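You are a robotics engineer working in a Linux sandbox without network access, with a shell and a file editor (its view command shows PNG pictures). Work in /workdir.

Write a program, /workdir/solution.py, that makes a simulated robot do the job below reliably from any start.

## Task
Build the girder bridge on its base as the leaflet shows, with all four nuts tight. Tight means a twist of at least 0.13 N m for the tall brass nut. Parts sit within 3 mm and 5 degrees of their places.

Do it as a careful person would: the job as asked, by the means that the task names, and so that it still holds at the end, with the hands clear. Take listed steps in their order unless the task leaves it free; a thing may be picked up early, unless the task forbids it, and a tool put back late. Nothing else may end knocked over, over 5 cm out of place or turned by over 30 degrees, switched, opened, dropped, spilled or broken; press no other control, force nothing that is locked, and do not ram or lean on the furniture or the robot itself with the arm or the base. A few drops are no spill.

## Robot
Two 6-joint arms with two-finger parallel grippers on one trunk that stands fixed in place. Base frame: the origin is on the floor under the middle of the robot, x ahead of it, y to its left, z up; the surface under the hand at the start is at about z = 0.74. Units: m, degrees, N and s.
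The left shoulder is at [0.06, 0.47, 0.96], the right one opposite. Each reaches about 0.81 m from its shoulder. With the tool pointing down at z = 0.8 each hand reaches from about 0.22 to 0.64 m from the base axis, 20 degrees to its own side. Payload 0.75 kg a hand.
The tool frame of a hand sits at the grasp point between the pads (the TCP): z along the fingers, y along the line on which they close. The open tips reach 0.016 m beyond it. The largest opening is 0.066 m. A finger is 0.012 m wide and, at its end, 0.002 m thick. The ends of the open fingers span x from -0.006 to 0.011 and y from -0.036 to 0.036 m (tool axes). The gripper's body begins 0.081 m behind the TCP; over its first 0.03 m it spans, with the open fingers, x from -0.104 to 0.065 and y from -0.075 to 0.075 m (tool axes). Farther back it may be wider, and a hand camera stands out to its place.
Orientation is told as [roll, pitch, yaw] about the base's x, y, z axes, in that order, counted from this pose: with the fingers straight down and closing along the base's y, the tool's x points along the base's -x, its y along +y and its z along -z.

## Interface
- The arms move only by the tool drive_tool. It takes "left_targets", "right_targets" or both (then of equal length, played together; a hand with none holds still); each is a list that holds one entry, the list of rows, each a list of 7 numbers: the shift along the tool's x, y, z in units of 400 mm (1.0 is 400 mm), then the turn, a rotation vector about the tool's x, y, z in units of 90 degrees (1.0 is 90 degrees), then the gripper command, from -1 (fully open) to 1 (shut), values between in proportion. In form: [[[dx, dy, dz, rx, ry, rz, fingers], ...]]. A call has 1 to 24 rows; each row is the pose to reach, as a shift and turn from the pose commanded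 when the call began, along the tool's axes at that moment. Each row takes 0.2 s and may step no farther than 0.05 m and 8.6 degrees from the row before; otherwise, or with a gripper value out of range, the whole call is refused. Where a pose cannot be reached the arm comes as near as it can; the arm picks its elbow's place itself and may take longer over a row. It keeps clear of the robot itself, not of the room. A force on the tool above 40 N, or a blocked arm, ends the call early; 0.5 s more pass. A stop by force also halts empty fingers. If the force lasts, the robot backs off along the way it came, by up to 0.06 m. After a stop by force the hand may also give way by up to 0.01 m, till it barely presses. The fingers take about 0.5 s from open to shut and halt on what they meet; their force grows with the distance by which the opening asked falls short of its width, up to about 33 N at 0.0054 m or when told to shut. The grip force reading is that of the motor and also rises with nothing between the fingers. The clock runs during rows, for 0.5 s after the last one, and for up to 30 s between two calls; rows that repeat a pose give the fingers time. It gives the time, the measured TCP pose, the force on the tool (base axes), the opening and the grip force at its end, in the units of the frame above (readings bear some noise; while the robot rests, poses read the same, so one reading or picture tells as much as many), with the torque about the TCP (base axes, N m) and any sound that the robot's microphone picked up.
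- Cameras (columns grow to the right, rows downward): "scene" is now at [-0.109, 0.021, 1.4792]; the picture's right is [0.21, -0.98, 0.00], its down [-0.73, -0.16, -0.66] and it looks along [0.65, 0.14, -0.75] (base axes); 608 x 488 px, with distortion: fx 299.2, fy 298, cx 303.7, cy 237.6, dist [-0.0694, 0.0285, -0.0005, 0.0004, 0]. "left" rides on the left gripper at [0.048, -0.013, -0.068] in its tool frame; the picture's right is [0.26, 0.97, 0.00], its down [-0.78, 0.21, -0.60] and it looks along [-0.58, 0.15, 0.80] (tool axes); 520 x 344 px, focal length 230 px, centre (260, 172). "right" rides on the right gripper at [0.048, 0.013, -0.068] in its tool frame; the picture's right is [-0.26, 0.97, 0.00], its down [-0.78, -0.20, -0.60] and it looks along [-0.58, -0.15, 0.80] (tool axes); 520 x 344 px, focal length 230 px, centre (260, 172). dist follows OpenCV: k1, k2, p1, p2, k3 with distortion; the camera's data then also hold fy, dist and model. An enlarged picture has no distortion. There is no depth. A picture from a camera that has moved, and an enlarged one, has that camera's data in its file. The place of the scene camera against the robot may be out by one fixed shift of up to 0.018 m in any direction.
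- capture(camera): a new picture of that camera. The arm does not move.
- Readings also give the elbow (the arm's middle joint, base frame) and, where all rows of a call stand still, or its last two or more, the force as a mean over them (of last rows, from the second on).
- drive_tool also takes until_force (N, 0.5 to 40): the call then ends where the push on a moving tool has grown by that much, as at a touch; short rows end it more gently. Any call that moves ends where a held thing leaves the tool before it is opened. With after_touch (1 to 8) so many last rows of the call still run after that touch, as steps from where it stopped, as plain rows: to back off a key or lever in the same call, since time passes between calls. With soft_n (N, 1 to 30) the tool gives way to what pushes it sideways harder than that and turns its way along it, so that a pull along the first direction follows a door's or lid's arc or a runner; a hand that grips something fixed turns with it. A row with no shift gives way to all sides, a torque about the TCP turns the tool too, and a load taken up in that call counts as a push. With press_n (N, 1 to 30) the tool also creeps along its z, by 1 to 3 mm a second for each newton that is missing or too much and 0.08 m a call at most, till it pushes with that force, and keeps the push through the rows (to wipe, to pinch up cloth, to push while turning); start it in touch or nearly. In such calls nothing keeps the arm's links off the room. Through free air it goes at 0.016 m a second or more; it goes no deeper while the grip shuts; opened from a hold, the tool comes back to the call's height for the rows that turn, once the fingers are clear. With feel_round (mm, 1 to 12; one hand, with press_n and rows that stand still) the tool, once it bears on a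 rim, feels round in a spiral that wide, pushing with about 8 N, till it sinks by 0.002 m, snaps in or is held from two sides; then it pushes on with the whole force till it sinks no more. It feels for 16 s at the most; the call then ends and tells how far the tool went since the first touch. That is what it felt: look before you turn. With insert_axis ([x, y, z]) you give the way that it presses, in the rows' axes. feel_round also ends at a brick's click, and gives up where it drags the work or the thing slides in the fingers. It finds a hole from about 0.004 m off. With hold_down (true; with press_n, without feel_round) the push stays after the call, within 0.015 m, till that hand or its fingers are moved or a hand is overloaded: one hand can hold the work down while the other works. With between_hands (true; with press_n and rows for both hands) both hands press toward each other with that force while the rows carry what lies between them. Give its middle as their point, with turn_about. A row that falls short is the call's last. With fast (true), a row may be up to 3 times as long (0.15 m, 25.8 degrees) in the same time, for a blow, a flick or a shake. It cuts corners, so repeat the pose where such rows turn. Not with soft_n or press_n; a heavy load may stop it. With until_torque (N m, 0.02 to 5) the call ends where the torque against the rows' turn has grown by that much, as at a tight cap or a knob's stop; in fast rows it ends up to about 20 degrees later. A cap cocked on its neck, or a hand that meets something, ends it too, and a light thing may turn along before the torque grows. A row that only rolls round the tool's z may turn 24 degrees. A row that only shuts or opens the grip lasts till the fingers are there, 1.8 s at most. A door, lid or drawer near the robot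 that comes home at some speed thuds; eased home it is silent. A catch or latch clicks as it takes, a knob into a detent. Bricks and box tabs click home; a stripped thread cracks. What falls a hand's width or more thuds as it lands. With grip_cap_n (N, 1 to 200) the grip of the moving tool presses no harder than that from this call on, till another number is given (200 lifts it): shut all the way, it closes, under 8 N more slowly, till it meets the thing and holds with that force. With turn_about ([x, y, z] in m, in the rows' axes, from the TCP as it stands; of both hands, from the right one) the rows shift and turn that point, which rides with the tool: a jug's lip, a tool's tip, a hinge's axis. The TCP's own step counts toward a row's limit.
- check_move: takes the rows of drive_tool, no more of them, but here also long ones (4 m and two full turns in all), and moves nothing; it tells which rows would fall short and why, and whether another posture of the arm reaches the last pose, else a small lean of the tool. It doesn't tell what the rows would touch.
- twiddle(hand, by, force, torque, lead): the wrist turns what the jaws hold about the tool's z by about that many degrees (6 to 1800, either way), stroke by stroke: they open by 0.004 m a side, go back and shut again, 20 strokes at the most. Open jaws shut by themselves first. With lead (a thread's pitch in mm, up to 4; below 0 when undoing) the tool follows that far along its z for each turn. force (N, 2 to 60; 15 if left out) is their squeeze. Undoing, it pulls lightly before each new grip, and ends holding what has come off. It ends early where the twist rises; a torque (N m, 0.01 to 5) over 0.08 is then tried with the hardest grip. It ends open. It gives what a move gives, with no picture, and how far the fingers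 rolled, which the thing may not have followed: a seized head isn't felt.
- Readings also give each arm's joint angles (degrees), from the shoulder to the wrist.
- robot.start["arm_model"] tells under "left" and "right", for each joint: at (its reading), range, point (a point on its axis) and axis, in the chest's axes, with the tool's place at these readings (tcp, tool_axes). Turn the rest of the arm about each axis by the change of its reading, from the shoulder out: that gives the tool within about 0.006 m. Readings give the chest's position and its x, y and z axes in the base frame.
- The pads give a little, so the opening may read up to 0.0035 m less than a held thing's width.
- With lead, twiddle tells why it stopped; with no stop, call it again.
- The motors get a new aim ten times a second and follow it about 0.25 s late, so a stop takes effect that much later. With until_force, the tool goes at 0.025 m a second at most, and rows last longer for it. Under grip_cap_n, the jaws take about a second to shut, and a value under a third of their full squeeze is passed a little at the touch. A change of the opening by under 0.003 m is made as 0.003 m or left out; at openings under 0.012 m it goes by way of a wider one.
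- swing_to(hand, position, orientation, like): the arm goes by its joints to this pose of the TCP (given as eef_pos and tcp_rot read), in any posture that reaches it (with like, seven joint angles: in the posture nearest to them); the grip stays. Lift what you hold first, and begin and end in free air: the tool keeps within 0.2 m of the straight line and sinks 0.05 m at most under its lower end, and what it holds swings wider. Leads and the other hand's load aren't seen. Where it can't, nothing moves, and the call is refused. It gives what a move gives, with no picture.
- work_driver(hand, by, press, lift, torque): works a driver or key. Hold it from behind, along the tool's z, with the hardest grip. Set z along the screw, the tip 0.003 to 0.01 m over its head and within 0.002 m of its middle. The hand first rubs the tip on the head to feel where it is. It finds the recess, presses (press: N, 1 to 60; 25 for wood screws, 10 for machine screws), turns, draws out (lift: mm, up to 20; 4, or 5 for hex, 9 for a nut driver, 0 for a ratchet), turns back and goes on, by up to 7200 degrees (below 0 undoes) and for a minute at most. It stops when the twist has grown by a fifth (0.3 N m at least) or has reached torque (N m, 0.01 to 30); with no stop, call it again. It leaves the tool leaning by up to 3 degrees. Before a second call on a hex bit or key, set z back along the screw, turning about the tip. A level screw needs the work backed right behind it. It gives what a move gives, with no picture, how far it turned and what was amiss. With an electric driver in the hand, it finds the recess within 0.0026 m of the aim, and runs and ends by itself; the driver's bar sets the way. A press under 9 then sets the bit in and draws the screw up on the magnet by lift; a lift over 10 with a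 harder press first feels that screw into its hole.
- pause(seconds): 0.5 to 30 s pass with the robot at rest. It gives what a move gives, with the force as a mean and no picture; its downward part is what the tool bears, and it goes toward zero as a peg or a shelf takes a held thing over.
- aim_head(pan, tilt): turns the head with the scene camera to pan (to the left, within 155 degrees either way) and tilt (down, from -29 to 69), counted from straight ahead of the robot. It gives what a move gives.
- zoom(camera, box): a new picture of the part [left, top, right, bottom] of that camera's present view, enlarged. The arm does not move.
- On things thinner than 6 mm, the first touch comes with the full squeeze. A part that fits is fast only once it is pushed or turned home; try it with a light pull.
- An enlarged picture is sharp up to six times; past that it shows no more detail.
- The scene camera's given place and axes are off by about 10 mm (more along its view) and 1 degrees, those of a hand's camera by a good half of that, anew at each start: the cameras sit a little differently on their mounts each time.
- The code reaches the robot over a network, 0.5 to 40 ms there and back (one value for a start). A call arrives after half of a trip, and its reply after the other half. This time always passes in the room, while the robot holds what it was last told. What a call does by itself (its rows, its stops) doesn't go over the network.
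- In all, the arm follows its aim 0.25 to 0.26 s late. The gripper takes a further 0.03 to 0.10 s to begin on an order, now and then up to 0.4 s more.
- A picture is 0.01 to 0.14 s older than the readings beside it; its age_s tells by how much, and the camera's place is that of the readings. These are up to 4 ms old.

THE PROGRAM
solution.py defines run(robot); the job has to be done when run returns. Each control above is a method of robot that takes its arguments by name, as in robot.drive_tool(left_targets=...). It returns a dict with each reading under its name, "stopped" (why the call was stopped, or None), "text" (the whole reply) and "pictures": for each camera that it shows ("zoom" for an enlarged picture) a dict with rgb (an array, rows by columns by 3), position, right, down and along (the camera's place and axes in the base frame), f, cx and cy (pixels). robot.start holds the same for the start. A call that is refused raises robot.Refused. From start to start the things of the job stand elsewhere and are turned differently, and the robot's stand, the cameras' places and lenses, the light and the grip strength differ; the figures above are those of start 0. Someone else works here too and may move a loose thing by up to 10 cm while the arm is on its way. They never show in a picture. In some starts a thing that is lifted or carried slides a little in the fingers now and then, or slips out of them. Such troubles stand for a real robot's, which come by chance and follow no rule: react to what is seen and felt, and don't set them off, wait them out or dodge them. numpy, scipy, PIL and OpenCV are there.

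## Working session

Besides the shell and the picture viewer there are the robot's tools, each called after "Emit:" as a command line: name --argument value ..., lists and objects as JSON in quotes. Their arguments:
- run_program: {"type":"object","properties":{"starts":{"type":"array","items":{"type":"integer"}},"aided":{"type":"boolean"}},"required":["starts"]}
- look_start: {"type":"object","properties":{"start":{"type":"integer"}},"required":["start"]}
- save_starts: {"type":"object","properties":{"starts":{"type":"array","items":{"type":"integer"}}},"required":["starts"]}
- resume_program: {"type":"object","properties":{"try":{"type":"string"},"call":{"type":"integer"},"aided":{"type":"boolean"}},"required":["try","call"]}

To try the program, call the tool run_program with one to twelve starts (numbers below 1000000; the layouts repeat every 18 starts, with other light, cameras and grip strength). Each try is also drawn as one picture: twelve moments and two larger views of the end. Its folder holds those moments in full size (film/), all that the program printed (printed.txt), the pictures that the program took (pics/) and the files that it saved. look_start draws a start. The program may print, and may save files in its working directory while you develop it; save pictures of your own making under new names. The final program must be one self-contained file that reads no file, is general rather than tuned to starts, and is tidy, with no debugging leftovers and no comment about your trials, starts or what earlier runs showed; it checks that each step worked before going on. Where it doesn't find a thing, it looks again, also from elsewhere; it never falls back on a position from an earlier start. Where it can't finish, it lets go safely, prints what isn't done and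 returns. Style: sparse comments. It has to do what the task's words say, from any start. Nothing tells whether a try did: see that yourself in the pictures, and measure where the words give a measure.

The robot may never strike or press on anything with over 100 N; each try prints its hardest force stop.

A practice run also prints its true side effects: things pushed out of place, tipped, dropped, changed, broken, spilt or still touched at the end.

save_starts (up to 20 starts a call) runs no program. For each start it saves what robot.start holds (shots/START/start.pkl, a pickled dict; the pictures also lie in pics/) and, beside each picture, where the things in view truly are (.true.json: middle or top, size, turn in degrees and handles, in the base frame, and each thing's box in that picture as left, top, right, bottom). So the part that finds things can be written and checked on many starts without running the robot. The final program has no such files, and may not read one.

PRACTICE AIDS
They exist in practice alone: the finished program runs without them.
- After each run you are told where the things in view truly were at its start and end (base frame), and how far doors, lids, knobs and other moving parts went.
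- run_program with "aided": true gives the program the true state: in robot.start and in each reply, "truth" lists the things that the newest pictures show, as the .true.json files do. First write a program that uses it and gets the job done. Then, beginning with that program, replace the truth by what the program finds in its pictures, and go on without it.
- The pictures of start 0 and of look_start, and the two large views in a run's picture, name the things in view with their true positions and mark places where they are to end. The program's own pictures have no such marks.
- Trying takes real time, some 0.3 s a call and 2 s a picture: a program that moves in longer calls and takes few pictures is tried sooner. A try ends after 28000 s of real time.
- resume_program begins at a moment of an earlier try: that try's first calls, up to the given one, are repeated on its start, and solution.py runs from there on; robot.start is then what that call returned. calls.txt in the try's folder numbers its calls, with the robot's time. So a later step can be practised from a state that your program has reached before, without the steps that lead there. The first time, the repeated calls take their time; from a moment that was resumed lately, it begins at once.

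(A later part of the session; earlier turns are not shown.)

```bash
cd /workdir; cat src/c_parts.py src/d_room.py
```

```text
# ---------------------------------------------------------------- the kit and the gripper (mm; origin at the bottom middle, x along the length)

ROD_X, ROD_Y, PIN_X, PITCH = 101.6, 38.1, 33.87, 12.7
BOTH = (-1, 1)
RODS = [(a * ROD_X, b * ROD_Y) for a in BOTH for b in BOTH]
PAD = np.array([2.5, 0, 16]) * MM
# sections of a finger: z, its span in x, and its span in y beyond half the opening
FINGER = np.array([(16, -3.5, 8.5, 0, 2), (-52, -26, 31, 6.5, 26), (-81, -18, 23, 6, 28)])


def fingers(opening):
    half = opening / 2 / MM
    return Shape([(np.vstack([box((x0, x1), (s * (half + y0), s * (half + y1)), (z,)) for z, x0, x1, y0, y1 in FINGER]), 'grey')
                  for s in BOTH], step=50)


def finger_skin():
    points = []
    for z in (16, 13, 9, 4, -2, -9, -17, -26, -35, -44, -52, -62, -72):
        x0, x1, y0, y1 = (np.interp(-z, -FINGER[:, 0], column) for column in FINGER.T[1:])
        points += [(x, y, z, 0.02 * (16 - z)) for x in np.linspace(x0, x1, int((x1 - x0) / 7) + 2) for y in (y0, y1)]
        points += [(x, y, z, 0.02 * (16 - z)) for x in (x0, x1) for y in np.linspace(y0, y1, int((y1 - y0) / 8) + 2)[1:-1]]
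    return np.array(points) * MM


SKIN = finger_skin()
# balls (x, y, z, radius) that fill the rail, the camera, the motor, the depth camera and the wrist
BODY = np.array([(x, y, -92, 12) for x in (-15, 0, 15) for y in range(-66, 67, 12)] + [(54, y, -76, 14) for y in (-13, 0, 13)]
                + [(x, y, -122, 24) for x in (-30, 0) for y in (-15, 15)] + [(x, 0, z, 28) for x in (-65, -90) for z in (-122, -138)]
                + [(0, 0, z, 40) for z in (-160, -185, -210)]) * MM
HAND_BALLS = np.vstack([SKIN, SKIN * [1, -1, 1, 1], BODY])
SLIDES = np.outer(np.repeat([1, -1, 0], [len(SKIN), len(SKIN), len(BODY)]), [0, 1, 0, 0])


def gripper(opening):
    """The gripper as balls (x, y, z, radius) in the tool frame, for each opening."""
    return HAND_BALLS + np.asarray(opening)[..., None, None] / 2 * SLIDES


def slab(length, width, low, high, x=0.0, y=0.0):
    return x, y, (low + high) / 2, length / 2, width / 2, (high - low) / 2, 0


def post(diameter, low, high, x=0.0, y=0.0):
    return x, y, (low + high) / 2, 0, 0, (high - low) / 2, diameter / 2


def pin(foot, top, at=(0, 0), cone=3.5):
    return lathe([(6, foot), (6, top - cone), (3, top)], at, 12), 'grey'


def walls(length, width, low, high, colour):
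    return [(box(length, (s * width / 2, s * (width / 2 - 1.5)), (low, high)), colour) for s in BOTH]


def grips(width, heights, along=(0,), across=(0,), yaws=(0,), fetch=False):
    """Rows of: opening, the pads' place, the yaw of the closing line from the part's y, the lean about it, only to fetch."""
    return [(width, x, y, z + 1.5 * abs(lean) / 45, yaw, lean, fetch)
            for z, x, y, yaw, lean in product(heights, along, across, yaws, np.arange(-45, 46, 15 if fetch else 7.5))]


class Kind:
    """A sort of part: how it looks, the room it takes, its symmetry, how it is held, and its seats (x, y, z, yaw) on the base."""

    def __init__(self, name, shape, blocks, symmetry=2, holds=(), seats=(), holes=(), tips=114):
        self.name, self.shape, self.colour = name, shape, shape.solids[0][1]
        self.blocks = np.float32(blocks) * np.float32(MM)
        self.turns = flat(0, 0, 0, np.arange(symmetry) * 2 * np.pi / symmetry)
        self.round = symmetry > 6
        self.seats = [flat(x * MM, y * MM, z * MM, yaw * DEG) for x, y, z, yaw in seats]
        self.holes, self.tips = np.array(holes) * MM, tips * MM
        width, x, y, z, yaw, self.leans, fetch = np.array(holds, float).reshape(-1, 7).T
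        R = spin(2, yaw * DEG) @ spin(1, self.leans * DEG) @ DOWN
        self.grips = pose(R, np.c_[x, y, z] * MM - R @ (PAD * (len(holes) > 1, 1, 1)))
        self.widths, self.firm, self.styles = width * MM, fetch == 0, self.leans + 100 * yaw + 1e5 * fetch
        self.effort = np.square(self.leans / 28) + np.square(x / 18) + 4 * fetch
        body = place(BODY, self.grips)
        self.effort[(self.distance(body[..., :3]) - body[..., 3]).min(1) < 4 * MM] = np.inf

    def distance(self, P):
        d = np.maximum(np.abs(P[..., None, :] - self.blocks[:, :3]) - self.blocks[:, 3:6], 0)
        return np.hypot(np.maximum(np.hypot(d[..., 0], d[..., 1]) - self.blocks[:, 6], 0), d[..., 2]).min(-1)


BASE = Kind(
    'base',
    Shape([(box(270, 116, (0, 12)), 'wood'), (box(124, 112, (12, 12.2)), 'teal')] + [pin(12, 114, at, 4.5) for at in RODS], step=2.5),
    [slab(270, 116, 0, 12)] + [post(6, 12, 116, *at) for at in RODS])
PIER = Kind(
    'pier', Shape([(lathe([(21, 0), (22, 0.5), (22, 35.5), (21, 36)], n=36), 'cream')], [(0, 0, 0, 0, 36, 6.7)], 1.5),
    [post(22, 0, 36)], 24, grips(22, (22, 28)), [(x, y, 12, 0) for x, y in RODS], [(0, 0, 0)])
GIRDER = Kind(
    'girder',
    Shape([(box(101.6, 31.75, (10.5, 12)), 'green'), *walls(101.6, 31.75, 0, 11.8, 'green'), pin(12, 21)],
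          [(0, PITCH * (i + 0.5), s * PITCH / 2, 10.5, 12, 4) for i in range(-4, 4) for s in BOTH]
          + [(0, s * ROD_Y, 0, 10.5, 12, 6.5) for s in BOTH]),
    [slab(101.6, 31.75, 0, 12), post(6, 12, 22)], 2,
    grips(31.75, (6,), range(-36, 37, 12)) + grips(6, (15.5,), yaws=range(0, 180, 30), fetch=True),
    [(s * ROD_X, 0, 37.5, 90) for s in BOTH], [(s * ROD_Y, 0, 10.5) for s in BOTH])
DECK = Kind(
    'deck',
    Shape([(box(241.3, 50.8, (0, 1.5)), 'blue'), *walls(241.3, 50.8, 0.2, 12, 'blue')],
          [(0, PITCH * i, PITCH * j, 0, 1.5, 4) for i in range(-9, 10) for j in (-1.5, -0.5, 0.5, 1.5) if abs(i) != 8 or abs(j) > 1]
          + [(0, s * ROD_X, 0, 0, 1.5, 6.5) for s in BOTH], 3),
    [slab(241.3, 50.8, 0, 12)], 2, grips(50.8, (6,), range(-30, 31, 15)), [(0, 0, 49.5, 0)], [(s * ROD_X, 0, 0) for s in BOTH], 58.5)
TRUSS = Kind(
    'truss',
    Shape([(lathe([(14, 0), (14, 52)], (s * ROD_X, 0)), 'red') for s in BOTH]
          + [(box(191, 12, (42, 52)), 'red'), (box(191, 16, (0, 1.5)), 'red'), (box(191, 2, (0.2, 12)), 'red')]
          + [pin(52, 61, (s * PIN_X, 0)) for s in BOTH], [(i, s * ROD_X, 0, 0, 52, 6.8) for i, s in enumerate(BOTH)], 2.5),
    [slab(217.2, 14, 0, 52)] + [post(6, 52, 62, s * PIN_X) for s in BOTH], 2, grips(12, (45,), range(-30, 31, 15)),
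    [(0, s * ROD_Y, 49.5, 0) for s in BOTH], [(s * ROD_X, 0, 0) for s in BOTH])
TIE = Kind(
    'tie',
    Shape([(box(95.25, 19.05, (0, 1.5)), 'yellow'), *walls(44, 19.05, 0.2, 12, 'yellow')],
          [(0, PITCH * i, 0, 0, 1.5, 4) for i in range(-2, 3)] + [(0, s * ROD_Y, 0, 0, 1.5, 6.5) for s in BOTH], 1.5),
    [slab(95.25, 19.05, 0, 1.5), slab(44, 19.05, 0, 12)], 2,
    grips(19.05, (6,), (-12, 0, 12)) + grips(44, (6.5,), across=(-8.8, 8.8), yaws=(90,), fetch=True),
    [(x, 0, 101.5, 90) for x in (-ROD_X, -PIN_X, PIN_X, ROD_X)], [(s * ROD_Y, 0, 0) for s in BOTH])
NUT = Kind(
    'nut', Shape([(lathe([(13, 0), (13, 10)], n=6), 'brass')], [(0, 0, 0, 0, 10, 6.5)], 0.8),
    [post(15, 0, 10)], 6, grips(13, (4.5,)), [(x, y, 103, 0) for x, y in RODS], [(0, 0, 0)])
KIT = (PIER, GIRDER, DECK, TRUSS, TIE, NUT)


# ---------------------------------------------------------------- what stands on the table

AREA = np.array([[0.16, -0.76], [0.92, 0.68]])
CELL, LAYERS = 4 * MM, np.arange(0, 0.3, 8 * MM)
ON_TABLE = sigma((10, 10, 0.7), (0.2, 0.2, 8))


class Part:
    """A part at a pose in the room; once it is seated, `seat` is its pose on the base."""

    def __init__(self, kind, at):
        self.kind, self.at, self.seat = kind, at, None


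class Room:
    def __init__(self):
        self.base, self.parts = None, []
        self.clutter = self.floor = self.safe = None

    def set_base(self, at):
        self.base.at = at
        for part in self.seated():
            part.at = at @ part.seat

    def seated(self):
        return [part for part in self.parts if part.seat is not None]

    def loose(self, kind=None):
        return [part for part in self.parts if part.seat is None and kind in (None, part.kind)]

    def things(self, but=()):
        return [thing for thing in [self.base] + self.parts if thing not in but]

    def cells(self, balls):
        index = np.rint((balls[..., :3] - np.r_[AREA[0], TABLE]) / [CELL, CELL, LAYERS[1]]).astype(int)
        return tuple(np.moveaxis(index.clip(0, np.array(self.clutter.shape) - 1), -1, 0))

    def clutter_gap(self, balls):
        return self.clutter[self.cells(balls)] - balls[..., 3]

    def floor_gap(self, balls):
        return self.floor[self.cells(balls)[:2]]

    def gap(self, balls, but=(), limit=0.03, clutter=True):
        """For each set of balls (x, y, z, radius): the least distance, up to `limit`, to the things and the clutter."""
        P, radius = np.float32(balls[..., :3].reshape(-1, 3)), np.float32(balls[..., 3].ravel())
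        gap = np.minimum(self.clutter_gap(balls).ravel(), limit) if clutter else np.full(len(P), limit)
        low = np.flatnonzero(P[:, 2] - radius < TABLE + 0.12 + limit)
        if len(low):
            reach = radius[low].max() + limit
            span = P[low].min(0) - reach, P[low].max(0) + reach
            for thing in self.things(but):
                corners = apply(thing.at, thing.kind.shape.corners)
                first, last = corners.min(0), corners.max(0)
                if np.all(first < span[1]) and np.all(last > span[0]):
                    near = low[np.all((P[low] > first - reach) & (P[low] < last + reach), 1)]
                    gap[near] = np.minimum(gap[near], thing.kind.distance(apply(np.float32(inv(thing.at)), P[near])) - radius[near])
        return gap.reshape(balls.shape[:-1]).min(-1)

    def covered(self, pic, cam, but=(), more=()):
        """The pixels that known things cover."""
        bodies = [(thing.kind.shape, thing.at) for thing in self.things(but) if thing] + list(more)
        return np.uint8(paint(pic, cam, bodies, whole=True)[0] >= 0)

    def screens(self, but=()):
        return [(thing.kind.shape, [thing.at], 0.5 * MM) for thing in self.things(but) if thing]

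    def support(self, xy):
        """The height of the surface under a point."""
        local = apply(inv(self.base.at), np.r_[xy[:2], TABLE])
        return TABLE + 12 * MM * np.all(np.abs(local[:2]) < BASE.shape.high[:2])

    def find_base(self, pic, cam):
        """Places the base, with what is built on it, by the scene picture; gives the camera's corrected pose."""
        built = [(BASE.shape, np.eye(4))] + [(part.kind.shape, part.seat) for part in self.seated()]
        nothing = np.zeros(pic.sat.shape, np.uint8)
        if self.base:
            centres = [self.base.at[:3, 3] + (x, y, 0) for x in (-0.08, 0, 0.08) for y in (-0.08, 0, 0.08)]
        else:
            _, _, stats, middles = cv2.connectedComponentsWithStats(np.uint8(pic.likeness(NAMES.index('teal')) > 0.5))
            centres = [pic.ground(cam, middles[1 + k], TABLE + 12 * MM) for k in np.argsort(-stats[1:, 4])[:3]]
        yaws = heading(self.base.at) + np.arange(-60, 61, 4) * DEG if self.base else np.arange(-180, 0, 4) * DEG
        tries = [match(pic, cam, built, flat(x, y, TABLE, yaws), nothing, 0.045) for x, y, _ in centres]
        score, at = max(tries, key=lambda t: t[0], default=(0, None))
        if score < 0.4:
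            raise Trouble('the base is not to be seen')
        bodies = {n: (shape, ['base', seat]) for n, (shape, seat) in enumerate(built)}
        free = {'base': sigma((20, 20, 0.01), (0.01, 0.01, 5)), 'camera': sigma(0.01, 0.01) if self.base else sigma((8, 8, 15), 1)}
        poses, _, seen = fit([(pic, ['camera'])], bodies, [], {'base': at, 'camera': cam}, free, (12, 8, 6, 4, 3, 2, 2))
        if seen[0] < 0.55:
            raise Trouble('the base is not to be seen clearly')
        self.base = self.base or Part(BASE, at)
        self.set_base(poses['base'])
        return poses['camera']

    def find_parts(self, pic, cam, kind, count, blind=()):
        """Adds up to `count` loose parts of a kind that the picture shows and the room does not list yet."""
        shape, tried, found = kind.shape, {}, []
        step = 2 * np.pi if kind.round else min(15 * DEG, 5 * MM / shape.radius)
        yaws = np.arange(0, 2 * np.pi / len(kind.turns), step)
        while len(found) < count:
            known = self.covered(pic, cam, more=blind)
            mask = np.uint8(pic.likeness(kind.colour) > 0.5) & (1 - cv2.dilate(known, np.ones((3, 3))))
            _, _, stats, middles = cv2.connectedComponentsWithStats(cv2.morphologyEx(mask, cv2.MORPH_CLOSE, np.ones((3, 3))))
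            offers = []
            for stat, middle in zip(stats[1:], middles[1:]):
                if stat[4] < 20:
                    continue
                key = tuple(stat)
                if key not in tried:
                    tried[key] = self.try_blob(pic, cam, kind, yaws, middle, stat[4], known, blind)
                offers.append(key)
            best = max(offers, key=lambda key: tried[key][0], default=None)
            if best is None or tried[best][0] < 1.25:
                break
            found.append(Part(kind, tried[best][1]))
            self.parts.append(found[-1])
            tried = {key: offer for key, offer in tried.items() if offer[0] < 0.5}
        return found

    def try_blob(self, pic, cam, kind, yaws, middle, area, known, blind):
        shape = kind.shape
        x, y, _ = pic.ground(cam, middle, TABLE + shape.middle[2])
        if np.hypot(*(self.base.at[:2, 3] - (x, y))) > 0.62 or not np.all((AREA[0] < (x, y)) & ((x, y) < AREA[1])):
            return 0, None
        guesses = flat(x, y, self.support((x, y)), yaws)
        if not 0.2 < area / max((paint(pic, cam, [(shape, guesses[0])])[0] == kind.colour).sum(), 1) < 4:
            return 0, None
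        score, at = match(pic, cam, [(shape, np.eye(4))], guesses, known, 0.006 + 0.4 * shape.radius)
        if score < 0.35:
            return 0, None
        screens = self.screens() + [(other, [T], 3 * MM) for other, T in blind]
        poses, _, seen = fit([(pic, [cam])], {0: (shape, ['part'])}, screens, {'part': at}, {'part': ON_TABLE}, (5, 3, 2, 1.5))
        x, y, _ = poses['part'][:3, 3]
        at = flat(x, y, self.support((x, y)), heading(poses['part']))
        core = apply(at, kind.blocks[0, :3] + np.outer((-0.8, 0, 0.8), kind.blocks[0, 3:6] * (1, 0, 0)))
        return (score + seen[0], at) if self.gap(np.c_[core, np.zeros(3)], clutter=False) > MM else (0, None)

    def refine(self, pic, cam):
        """Corrects the scene camera by all that stands upright on the table."""
        things = dict(enumerate([self.base] + self.loose()))
        free = {n: sigma((20, 20, 0.01), (0.01, 0.01, 5)) for n in map(str, things)}
        poses = {str(n): thing.at for n, thing in things.items()}
        bodies = {n: (thing.kind.shape, [str(n)]) for n, thing in things.items()}
        poses, _, _ = fit([(pic, ['camera'])], bodies, [], dict(poses, camera=cam), dict(free, camera=sigma((6, 6, 15), 1)), (2, 2, 2))
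        for n, thing in things.items():
            thing.at = poses[str(n)]
        return poses['camera']

    def map_clutter(self, pic, cam):
        """Bounds, by their silhouettes, the things on the table that are no part of the job."""
        light = np.log(cv2.GaussianBlur(pic.rgb.mean(2), (0, 0), 1.0) + 15)
        rough = np.hypot(cv2.Sobel(light, -1, 1, 0), cv2.Sobel(light, -1, 0, 1)) / 8 * pic.f / 1000
        covered = self.covered(pic, cam)
        known, around = (cv2.dilate(covered, np.ones((n, n))) > 0 for n in (15, 41))
        light -= np.median(light[around & ~known])
        busy = np.uint8((rough > 0.04) | (cv2.blur(pic.sat, (3, 3)) > 0.2) | (light < -0.6))
        count, regions = cv2.connectedComponents(1 - cv2.dilate(busy, np.ones((3, 3))), connectivity=4)
        border = np.bincount(regions[around], minlength=count)
        plain = (border > 100) & (np.abs(np.bincount(regions[around], light[around], count)) < 0.2 * border)
        table = plain[regions] & (regions > 0)
        for thing in self.parts:
            outline = pic.project(apply(inv(cam) @ thing.at, thing.kind.shape.corners))
            known |= cv2.fillConvexPoly(np.zeros_like(busy), cv2.convexHull(np.int32(outline)), 1) > 0
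        foreign = cv2.morphologyEx(np.uint8(~table & ~known), cv2.MORPH_OPEN, np.ones((7, 7)))
        X, Y = np.meshgrid(*[np.arange(a, b, CELL) for a, b in AREA.T], indexing='ij')

        def seen(mask, height):
            uv = pic.project(apply(inv(cam), np.dstack([X, Y, np.full_like(X, TABLE + height)])))
            return cv2.remap(np.uint8(mask), np.float32(uv), None, cv2.INTER_NEAREST, borderMode=cv2.BORDER_REPLICATE) > 0

        top = cv2.fillConvexPoly(np.zeros(X.shape, np.uint8), cv2.convexHull(cv2.findNonZero(np.uint8(seen(table, 0)))), 1) > 0
        solid = np.logical_and.accumulate([top & seen(foreign, height) for height in LAYERS]).transpose(1, 2, 0)
        solid[..., 0] = solid[..., 1]
        solid[Y < min(thing.at[1, 3] for thing in self.things()) - 0.01] &= LAYERS < 0.04  # past the table's end, the wall would pass for a thing
        self.clutter = np.float32(ndimage.distance_transform_edt(~solid, sampling=(CELL, CELL, LAYERS[1])))
        self.floor = np.float32(ndimage.distance_transform_edt(top & ~seen(foreign, 0), sampling=CELL))
        if self.safe is None:  # whatever lies between things that stand on the table is table
            self.safe = ConvexHull(np.vstack([apply(thing.at, thing.kind.shape.corners * (0.9, 1, 1))[:, :2] for thing in self.things()])).equations
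```

```bash
cd /workdir; cat src/e_arm.py src/f_plan.py
```

```text
# ---------------------------------------------------------------- one arm: calibration, moves, looks

OPEN = 0.066
# joint offsets, the arm's stand and the camera's mount
ERROR_SIGMA = np.r_[np.array([0.7, 0.7, 1.2, 3, 2, 2]) * DEG, sigma((20, 20, 10), (0.8, 0.8, 1.5)), sigma((5, 5, 8), 1)]
LAG = np.array([0.25, -0.2, 0.9, -0.2, -0.55, -0.3]) * DEG


def strain(q, least_elbow=30):
    """How awkward a posture is; infinite where the arm cannot hold it well."""
    q = np.nan_to_num(q / DEG, nan=999)
    possible = np.all((q > (-120, -70, least_elbow, -160, 12, -163)) & (q < (120, 68, 165, 160, 120, 163)), -1)
    cost = np.square(np.maximum(42 - q[..., 2], 0) / 9) + np.square(np.maximum(32 - q[..., 4], 0) / 14)
    cost += np.square(q[..., 3] / 110) + np.square(q[..., 5] / 200)
    return np.where(possible, cost, np.inf)


class Arm:
    def __init__(self, robot, room, name):
        self.robot, self.room, self.name = robot, room, name
        self.side = 1 if name == 'left' else -1
        self.reply, self.opening, self.held, self.grip = robot.start, OPEN, None, None
        self.told_mount = inv(self.told_tool()) @ Picture(robot.start['pictures'][name]).told
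        self.q = self.aim = inverse(self.told_tool(), self.side)
        self.adrift, self.parked, self.calibrated, self.bias = True, False, False, LAG
        self.set_error(np.zeros(18))

    def set_error(self, error):
        S = pose(p=shoulder(self.side))
        self.error, self.stand, self.mount = error, S @ nudge(error[6:12]) @ inv(S), self.told_mount @ nudge(error[12:])

    def told_tool(self):
        return pose(Rot.from_euler('xyz', self.reply[self.name + '_tcp_rot'], degrees=True).as_matrix() @ DOWN, self.reply[self.name + '_eef_pos'])

    def tool(self, q=None):
        """Where the tool truly is at these readings."""
        return self.stand @ forward((self.q if q is None else q) + self.error[:6], self.side)

    def joints(self, T):
        return inverse(inv(self.stand) @ T, self.side) - self.error[:6]

    def width(self):
        return self.reply[self.name + '_grip_width']

    def balls(self, T):
        local = gripper(self.width() if self.held else self.opening)
        if self.held:
            skin = apply(self.grip, self.held.kind.shape.skin)
            local = np.vstack([local, np.c_[skin, np.zeros(len(skin))]])
        return place(local, T)

    def gap(self, T):
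        balls = self.balls(T)
        return np.minimum(self.room.gap(balls, [self.held]), (balls[..., 2] - balls[..., 3]).min(-1) - TABLE)

    def note(self, reply):
        self.reply, self.parked = reply, False
        self.q = inverse(self.told_tool(), self.side)

    def drive(self, rows, opening=None):
        """Runs through rows of joint angles."""
        self.opening = self.opening if opening is None else float(np.clip(opening, 0, OPEN))
        if not np.all(np.isfinite(rows)):
            raise Trouble('a pose is out of reach')
        for k in range(0, len(rows), 24):
            moves = offset(inv(forward(self.aim, self.side)) @ forward(np.array(rows[k:k + 24]), self.side))
            moves = np.c_[moves[:, :3] / 0.4, moves[:, 3:] / (90 * DEG), np.full(len(moves), 1 - 2 * self.opening / OPEN)]
            self.note(self.robot.drive_tool(**{self.name + '_targets': [moves.tolist()]}))
            if self.reply['stopped'] or 'out of reach' in self.reply['text']:
                self.aim, self.adrift = self.q, True
                raise Trouble(f'the {self.name} arm was stopped: {self.reply["stopped"] or "out of reach"}')
            self.aim = rows[k:k + 24][-1]

    def rows(self, waypoints, step=0.04):
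        """Rows from waypoint to waypoint that ease in and out."""
        waypoints = np.array(waypoints)
        q = np.vstack([waypoints[:1]] + [np.linspace(a, b, 13)[1:] for a, b in zip(waypoints, waypoints[1:])])
        T = forward(q, self.side)
        d = offset(inv(T[:-1]) @ T[1:])
        length = np.r_[0, np.cumsum(1e-6 + np.max([np.linalg.norm(d[:, :3], axis=1) / step, np.linalg.norm(d[:, 3:], axis=1) / (7.5 * DEG),
                                                   np.abs(np.diff(q, axis=0)).max(1) / (10 * DEG)], 0))]
        pace = np.ones(int(length[-1]) + 2)
        pace[[0, -1]] = 0.5
        marks = np.cumsum(pace) / pace.sum() * length[-1]
        return list(np.stack([np.interp(marks, length, column) for column in q.T], 1))

    def climb(self, q, count):
        """Postures 2 cm apart, straight up from q; near full reach, by the shoulder alone."""
        path = [q]
        for _ in range(count):
            higher = self.joints(up(0.02) @ self.tool(path[-1]))
            if not (np.isfinite(strain(higher, min(q[2] / DEG - 4, 30))) and np.abs(higher - path[-1]).max() < 20 * DEG):
                higher = path[-1] - [0, 0.02 / np.linalg.norm((self.tool(path[-1])[:3, 3] - shoulder(self.side))[:2]), 0, 0, 0, 0]
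            path.append(higher)
        return path

    def travel(self, goal, opening=None):
        """Goes to these joint angles by the lowest way that clears everything."""
        if not np.all(np.isfinite(goal)):
            raise Trouble('a pose is out of reach')
        self.opening = self.opening if opening is None else min(opening, OPEN)
        ends = self.climb(self.aim, 16), self.climb(goal, 16)
        heights = [self.tool(np.array(path))[:, 2, 3] for path in ends]
        best = (-np.inf, 0, 0)
        for level in np.arange(min(heights[0][0], heights[1][0]), TABLE + 0.34, 0.02):
            i, j = (min(np.searchsorted(h, level - 0.005), 16) for h in heights)
            count = int(np.abs(ends[0][i] - ends[1][j]).max() / (2 * DEG)) + 2
            gap = self.gap(self.tool(np.linspace(ends[0][i], ends[1][j], min(count, 50)))).min()
            best = max(best, (gap - 0.02 * level, i, j))
            if gap > 0.018:
                break
        _, i, j = best
        rows = self.rows(ends[0][:i + 1], 0.03) + [ends[0][i]] if i else []
        if self.adrift:
            self.drive(rows)
            self.sync(ends[0][i])
            rows = []
        rows += self.rows([ends[0][i], ends[1][j]])
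        self.drive(rows + ([ends[1][j]] * 2 + self.rows(ends[1][j::-1], 0.025) if j else []))

    def sync(self, q):
        """Commands a pose outright, so that it is known again what the rows count from."""
        T = forward(q, self.side)
        self.note(self.robot.swing_to(hand=self.name, position=T[:3, 3].tolist(), like=self.reply[self.name + '_joint angles'],
                                      orientation=Rot.from_matrix(T[:3, :3] @ DOWN).as_euler('xyz', degrees=True).tolist()))
        self.aim, self.adrift = q, False

    def park(self):
        if not self.parked:
            q = inverse(pose(DOWN, (0.27, 0.47 * self.side, 1.04)), self.side)
            if self.room.base:
                self.travel(q)
            else:
                self.sync(q)
            self.parked = True

    def stroke(self, target):
        """Comes down to a pose, always in the same way, so that the joints' friction leaves the same error."""
        outward = (target[:3, 3] - shoulder(self.side)) * (1, 1, 0)
        across = np.cross((0, 0, self.side), outward / np.linalg.norm(outward))

        def at(height, aside=0.0):
            return pose(spin(2, aside * self.side * 3 * DEG) @ target[:3, :3], target[:3, 3] + aside * 8 * MM * across + (0, 0, height))

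        top, aside = next(((h, a) for h, a in ((0.012, 1), (0.012, -1), (0.024, 1), (0.012, 0.5), (0.04, 1), (0.06, 1))
                           if self.gap(at(h, a)) > 4 * MM), (0.012, 0.3))
        way = [at(top, aside), at(top, aside / 2), at(top), at(top)] + [at(h) for h in np.arange(top - 0.008, 0.011, -0.008)]
        way = self.joints(np.array(way + [at(h * MM) for h in (10, 8, 6, 4, 2, 0)])) + self.bias
        if not np.all(np.isfinite(way)) or np.abs(way - self.aim).max() > 40 * DEG:
            raise Trouble('a pose is out of reach')
        self.drive(self.rows([self.aim, way[0]], 0.025)[1:] + list(way))
        self.target = target

    def learn(self):
        self.bias = self.bias + 0.7 * (self.joints(self.target) - self.q)

    def shift(self, rise, step=2 * MM, opening=None):
        """Goes on from the last stroke, straight down or up."""
        way = up(np.linspace(0, rise, int(abs(rise) / step) + 2)[1:]) @ self.target
        self.drive(list(self.joints(way) + self.bias), opening)
        self.target = way[-1]

    def sink(self, height, step=2 * MM):
        """Goes on down till the tool is at this height, or meets something just above it."""
        self.shift(height - self.tool()[2, 3], step)
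        for _ in range(2):
            left = self.tool()[2, 3] - height
            if 1.2 * MM < left:
                self.shift(-min(left, 3 * MM))
        return self.tool()[2, 3] - height

    def set_fingers(self, opening):
        self.drive([self.aim] * 2, opening)
        return self.width()

    def look(self, points=None, closest=4.0):
        """A picture from the hand: the whole view, or the part of it that holds these points."""
        if points is None:
            data = self.robot.capture(camera=self.name)['pictures'][self.name]
        else:
            whole = self.robot.start['pictures'][self.name]
            size = np.array(whole['rgb'].shape[1::-1], float)
            P = apply(inv(self.tool() @ self.mount), points)
            uv = (whole['f'] * P[:, :2] / np.maximum(P[:, 2:], 0.01) + (whole['cx'], whole['cy'])).clip(0, size)
            half = size / 2 * np.clip((np.ptp(uv, axis=0) / size).max() * 1.15, 1 / closest, 0.9)
            middle = ((uv.min(0) + uv.max(0)) / 2).clip(half, size - half)
            data = self.robot.zoom(camera=self.name, box=[*map(float, middle - half), *map(float, middle + half)])['pictures']['zoom']
        pic = Picture(data, None if points is None else self.grey)
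        pic.q = self.q = inverse(pic.told @ inv(self.told_mount), self.side)
        pic.tool = self.tool()
        pic.cam = pic.tool @ self.mount
        pic.fingers = fingers(self.width())
        return pic

    def viewpoints(self, spots, distances, tilts):
        """Safe postures from which the camera sees these spots beside the fingers."""
        sight = self.mount[:3, :3] @ [0, -0.32, 0.95]
        level = Rot.align_vectors([(0, 0, 1)], [sight])[0].as_matrix()
        poses = []
        for spot in spots:
            ahead = np.arctan2(*(spot - shoulder(self.side))[1::-1])
            for distance, tilt, turn, roll in product(distances, tilts, (-45, 0, 45), range(-150, 151, 50)):
                R = spin(2, ahead + turn * DEG) @ spin(1, -tilt * DEG) @ DOWN @ spin(2, roll * DEG) @ level
                poses.append(pose(R, spot - R @ (self.mount[:3, 3] + distance * sight)))
        poses = np.array(poses)
        q = self.joints(poses)
        good = (strain(q) < 2.5) & (poses[:, 2, 3] > TABLE + 0.16) & (poses[:, 2, 2] < -0.55) & (poses[:, 1, 3] * self.side > -0.2)
        good[good] = self.gap(poses[good]) > 0.029
        return q[good]

    def sight_base(self, pic):
        """The camera's true pose by the base in its picture, with its covariance, or None."""
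        base = self.room.base.at
        x, y = np.meshgrid(np.linspace(-0.13, 0.13, 27), np.linspace(-0.055, 0.055, 12))
        P = apply(inv(pic.cam) @ base, np.c_[x.ravel(), y.ravel(), np.full(x.size, 0.012)])
        turns = np.array([(a, b, 0) for a in np.arange(-15, 16, 1.5) for b in np.arange(-15, 16, 1.5)]) * DEG
        uv = pic.project(P @ Rot.from_rotvec(turns).as_matrix())
        teal, wood = (sample(pic.likeness(NAMES.index(name)), uv) for name in ('teal', 'wood'))
        turn = turns[np.where(np.abs(x.ravel()) < 0.062, 2 * teal, wood).sum(1).argmax()]
        screens = [(pic.fingers, [pic.tool], 5 * MM)] + self.room.screens([self.room.base])
        fits = [fit([(pic, ['camera'])], {0: (BASE.shape, [base])}, screens, {'camera': pic.cam @ nudge(np.r_[0, 0, 0, turn[:2], roll * DEG])},
                    {'camera': sigma(20, 6)}, (20, 15, 10, 8, 6, 4, 3, 2, 1)) for roll in (-5, 0, 5)]
        poses, spread, seen = max(fits, key=lambda f: f[2][0])
        return (poses['camera'], spread['camera']) if seen[0] > 0.6 else None

    def calibrate(self):
        """Fits joint offsets, stand and camera mount to views of the base from many sides; gives the pictures."""
        base = self.room.base.at
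        spots = apply(base, np.array([(x, 0, 0.03) for x in (-0.06, 0, 0.06)]))
        for distances in ((0.22, 0.28), (0.28, 0.34), (0.34, 0.42), (0.42, 0.5)):
            offers = self.viewpoints(spots, distances, (10, 25, 40, 52, 62))
            if len(offers) >= 60:
                break
        if len(offers) < 10:
            raise Trouble(f'the {self.name} camera cannot get a view of the base')
        spread = offers * (3, 2, 1, 1, 1.3, 0.7)
        chosen = [strain(offers).argmin()]
        while len(chosen) < 10:
            chosen.append(np.linalg.norm(spread[:, None] - spread[chosen], axis=2).min(1).argmax())
        sights, pictures = [], []
        while chosen:
            k = chosen.pop(np.abs(offers[chosen] - self.aim).max(1).argmin())
            self.travel(offers[k])
            self.drive([self.aim])
            pictures.append(self.look())
            sight = self.sight_base(pictures[-1])
            if sight:
                sights.append((self.q, sight[0], np.linalg.cholesky(np.linalg.inv(sight[1] + np.diag(sigma(0.3, 0.06) ** 2))).T))
        if len(sights) < 6:
            raise Trouble(f'the {self.name} camera saw the base too seldom')
        q, cameras, weights = map(np.array, zip(*sights))

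        def misses(error):
            self.set_error(error)
            return np.r_[np.einsum('nij,nj->ni', weights, offset(inv(cameras) @ self.tool(q) @ self.mount)).ravel(), error / ERROR_SIGMA]

        solution = least_squares(misses, np.zeros(18), x_scale=ERROR_SIGMA, loss='soft_l1')
        if np.median(np.abs(misses(solution.x))) > 2:
            self.set_error(np.zeros(18))
            raise Trouble(f'the views of the {self.name} camera do not agree')
        self.calibrated, self.grey = True, np.median([pic.grey for pic in pictures], 0)
        for pic in pictures:
            pic.tool = self.tool(pic.q)
            pic.cam = pic.tool @ self.mount
        return pictures


# ---------------------------------------------------------------- choosing grips and places to set things down

HOVER = 5 * MM
RELAY = 3


class Hold:
    """A way to hold a part at a pose: how wide the fingers may open there, and how far above it they must let go."""

    def __init__(self, cost, at, opening, drop):
        self.cost, self.at, self.opening, self.drop = cost, at, opening, drop


class Move:
    def __init__(self, arm, part, grip, pick, put, seat=None):
        self.arm, self.part, self.grip, self.pick, self.put, self.seat = arm, part, grip, pick, put, seat
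        self.cost = pick.cost + put.cost + part.kind.effort[grip]


def entry(kind, seat):
    """How far above its seat a part's holes meet the tips that they go over."""
    tips = 0.1105 if kind is TIE and abs(seat[0, 3]) < 0.05 else kind.tips
    return tips - seat[2, 3] - kind.holes[0, 2]


class Planner:
    def __init__(self, room, arms):
        self.room, self.arms = room, arms

    def reach(self, arm, kind, at, grips, rise, least_elbow):
        """The strain of holding a part at each pose, by grip and by turn of the part."""
        T = (at[..., None, :, :] @ kind.turns)[..., None, :, :, :] @ kind.grips[grips, None]
        return np.maximum(strain(arm.joints(T), least_elbow), strain(arm.joints(up(rise) @ T), least_elbow - 3)), T

    def holds(self, arm, kind, at, rise, but=(), grips=None, drops=(0,), least_elbow=30):
        """For each grip that works, the best way to hold a part at a pose."""
        grips = np.arange(len(kind.grips)) if grips is None else np.array(grips, int)
        cost, T = self.reach(arm, kind, at, grips, rise, least_elbow)
        g, turn = np.nonzero(np.isfinite(cost + kind.effort[grips, None]))
        best = {}
        for drop, spare in product(drops, (7 * MM, 4 * MM)):
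            extra = drop / 0.012 + (spare < 5 * MM) * 0.5
            worth = np.array([grips[a] not in best or best[grips[a]].cost > cost[a, b] + extra for a, b in zip(g, turn)], bool)
            if not worth.any():
                continue
            a, b = g[worth], turn[worth]
            opening = np.minimum(kind.widths[grips[a]] + 2 * spare, OPEN)
            balls = place(gripper(opening), up(drop) @ T[a, b])
            gap = self.room.gap(balls, but, 7 * MM, clutter=False)
            total = cost[a, b] + extra + np.square((7 * MM - gap) / (3.5 * MM)) + 4 * (self.room.clutter_gap(balls).min(-1) < 2 * MM)
            for k in np.flatnonzero((gap > 1.5 * MM) & (balls[..., 2].min(-1) > TABLE + MM)):
                if grips[a[k]] not in best or total[k] < best[grips[a[k]]].cost:
                    best[grips[a[k]]] = Hold(total[k], at @ kind.turns[b[k]], opening[k], drop)
        return best

    def picks(self, arm, part, but=()):
        return self.holds(arm, part.kind, part.at, 0.04, [part, *but], least_elbow=20)

    def puts(self, arm, kind, seat, but=(), base=None, grips=None):
        drops = (0, 0.01, 0.02, 0.03) if kind is PIER else (0,) if kind is NUT else (0, 0.005)
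        if grips is None:
            grips = np.flatnonzero(kind.leans == 0 if kind is NUT else kind.firm)
        return self.holds(arm, kind, (self.room.base.at if base is None else base) @ seat, entry(kind, seat) + 0.02, but, grips, drops)

    def to_seat(self, parts, seats):
        """The best next move that brings one of the parts to, or nearer to, one of the seats."""
        kind = parts[0].kind
        picks = {(arm, part): self.picks(arm, part) for arm in self.arms for part in parts}
        puts = {(arm, n): self.puts(arm, kind, seat) for arm in self.arms for n, seat in enumerate(seats)}
        moves = [Move(arm, part, grip, picks[arm, part][grip], put, seats[n]) for (arm, n), holds in puts.items()
                 for part in parts for grip, put in holds.items() if grip in picks[arm, part]]
        best = min(moves, key=lambda move: move.cost, default=None)
        if best and best.cost < 7:
            return best
        onward = self.table(kind, [(arm, holds) for (arm, _), holds in puts.items()])
        for part in sorted(parts, key=lambda p: self.table(kind, [(arm, picks[arm, p]) for arm in self.arms]).min()):
            relay = self.aside(part, onward)
            if relay:
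                return relay if best is None or relay.cost + RELAY < best.cost else best
        return best

    def table(self, kind, found):
        """The least cost by arm and grip, from (arm, holds) pairs."""
        cost = np.full((len(self.arms), len(kind.grips)), np.inf)
        for arm, holds in found:
            for grip, hold in holds.items():
                cost[self.arms.index(arm), grip] = min(cost[self.arms.index(arm), grip], hold.cost)
        return cost

    def spots(self, part, avoid):
        """Poses on the free table, or on the bare base, where a part can stand well clear of everything."""
        kind, room = part.kind, self.room
        yaws = np.arange(0, 2 * np.pi / len(kind.turns) - 0.01, 22.5 * DEG)
        x, y, yaw = np.array(list(product(np.arange(*AREA[:, 0], 0.015), np.arange(*AREA[:, 1], 0.02), yaws))).T
        at = flat(x, y, TABLE, yaw)
        foot = kind.shape.skin[kind.shape.skin[:, 2] < 2 * MM]
        ends = apply(at, foot[[foot[:, 0].argmin(), foot[:, 0].argmax()]])
        at = at[(ends[..., :2] @ room.safe[:, :2].T + room.safe[:, 2] < 0).all((1, 2))]
        foot = np.c_[foot, np.zeros(len(foot))][::len(foot) // 16 + 1]
        balls = place(foot, at)
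        at = at[(room.gap(balls, [part], clutter=False) > 0.016) & (room.floor_gap(balls).min(-1) > 0.012)]
        if avoid:
            at = at[~avoid(place(foot, at))]
        if kind in (PIER, GIRDER):
            x, y, yaw = np.array(list(product((-0.04, -0.02, 0, 0.02, 0.04), (-0.03, -0.015, 0, 0.015, 0.03), yaws))).T
            on_base = flat(x, y, 0.012, yaw)
            on_base = room.base.at @ on_base[np.abs(place(foot, on_base)[..., 1]).max(1) < 0.055]
            at = np.concatenate([at, on_base[room.gap(place(foot, up(0.02) @ on_base), [part], clutter=False) > 0.016]])
        return at

    def aside(self, part, onward=None, avoid=None):
        """A move to a free spot from where the part gets on best, given the cost of its last move by arm and grip."""
        kind = part.kind
        picks = [self.picks(arm, part) for arm in self.arms]
        first = self.table(kind, zip(self.arms, picks)) + kind.effort
        last = kind.effort + (np.zeros_like(first) if onward is None else onward)
        spots = self.spots(part, avoid)
        if not (np.isfinite(first).any() and np.isfinite(last).any() and len(spots)):
            return None
        grips = set()
        for style, cost in product(np.unique(kind.styles), (*first, *last, kind.effort)):
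            alike = np.flatnonzero(kind.styles == style)
            grips.add(alike[(cost[alike] + 1e-3 * kind.effort[alike]).clip(0, 1e3).argmin()])
        grips = sorted(grips)
        first, last = first[:, grips], last[:, grips]
        there = np.array([[self.reach(arm, kind, spots, [grip], 0.04, 24)[0].min((1, 2)) for grip in grips] for arm in self.arms])
        way = 3 * np.linalg.norm(spots[:, :2, 3] - part.at[:2, 3], axis=1)
        checked, doubt = {}, np.zeros(len(spots))
        for _ in range(80):
            rest = (there + last[..., None]).min((0, 1))
            hop = (there + doubt + rest).min(2) + kind.effort[grips] + 2 * RELAY
            total = first[..., None] + there + way + doubt + np.minimum(rest, (there + hop[..., None]).min((0, 1)))
            a, g, k = np.unravel_index(total.argmin(), total.shape)
            if not np.isfinite(total[a, g, k]):
                break
            if k in checked:
                move = Move(self.arms[a], part, grips[g], picks[a][grips[g]], checked[k][a][grips[g]])
                move.cost = total[a, g, k]
                return move
            checked[k] = [self.holds(arm, kind, spots[k], 0.04, [part], grips, least_elbow=24) for arm in self.arms]
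            there[..., k] = self.table(kind, zip(self.arms, checked[k]))[:, grips]
            doubt += 0.15 + 0.3 * (np.linalg.norm(spots[:, :2, 3] - spots[k, :2, 3], axis=1) < 0.025)
            doubt[list(checked)] = 0
        return None
```

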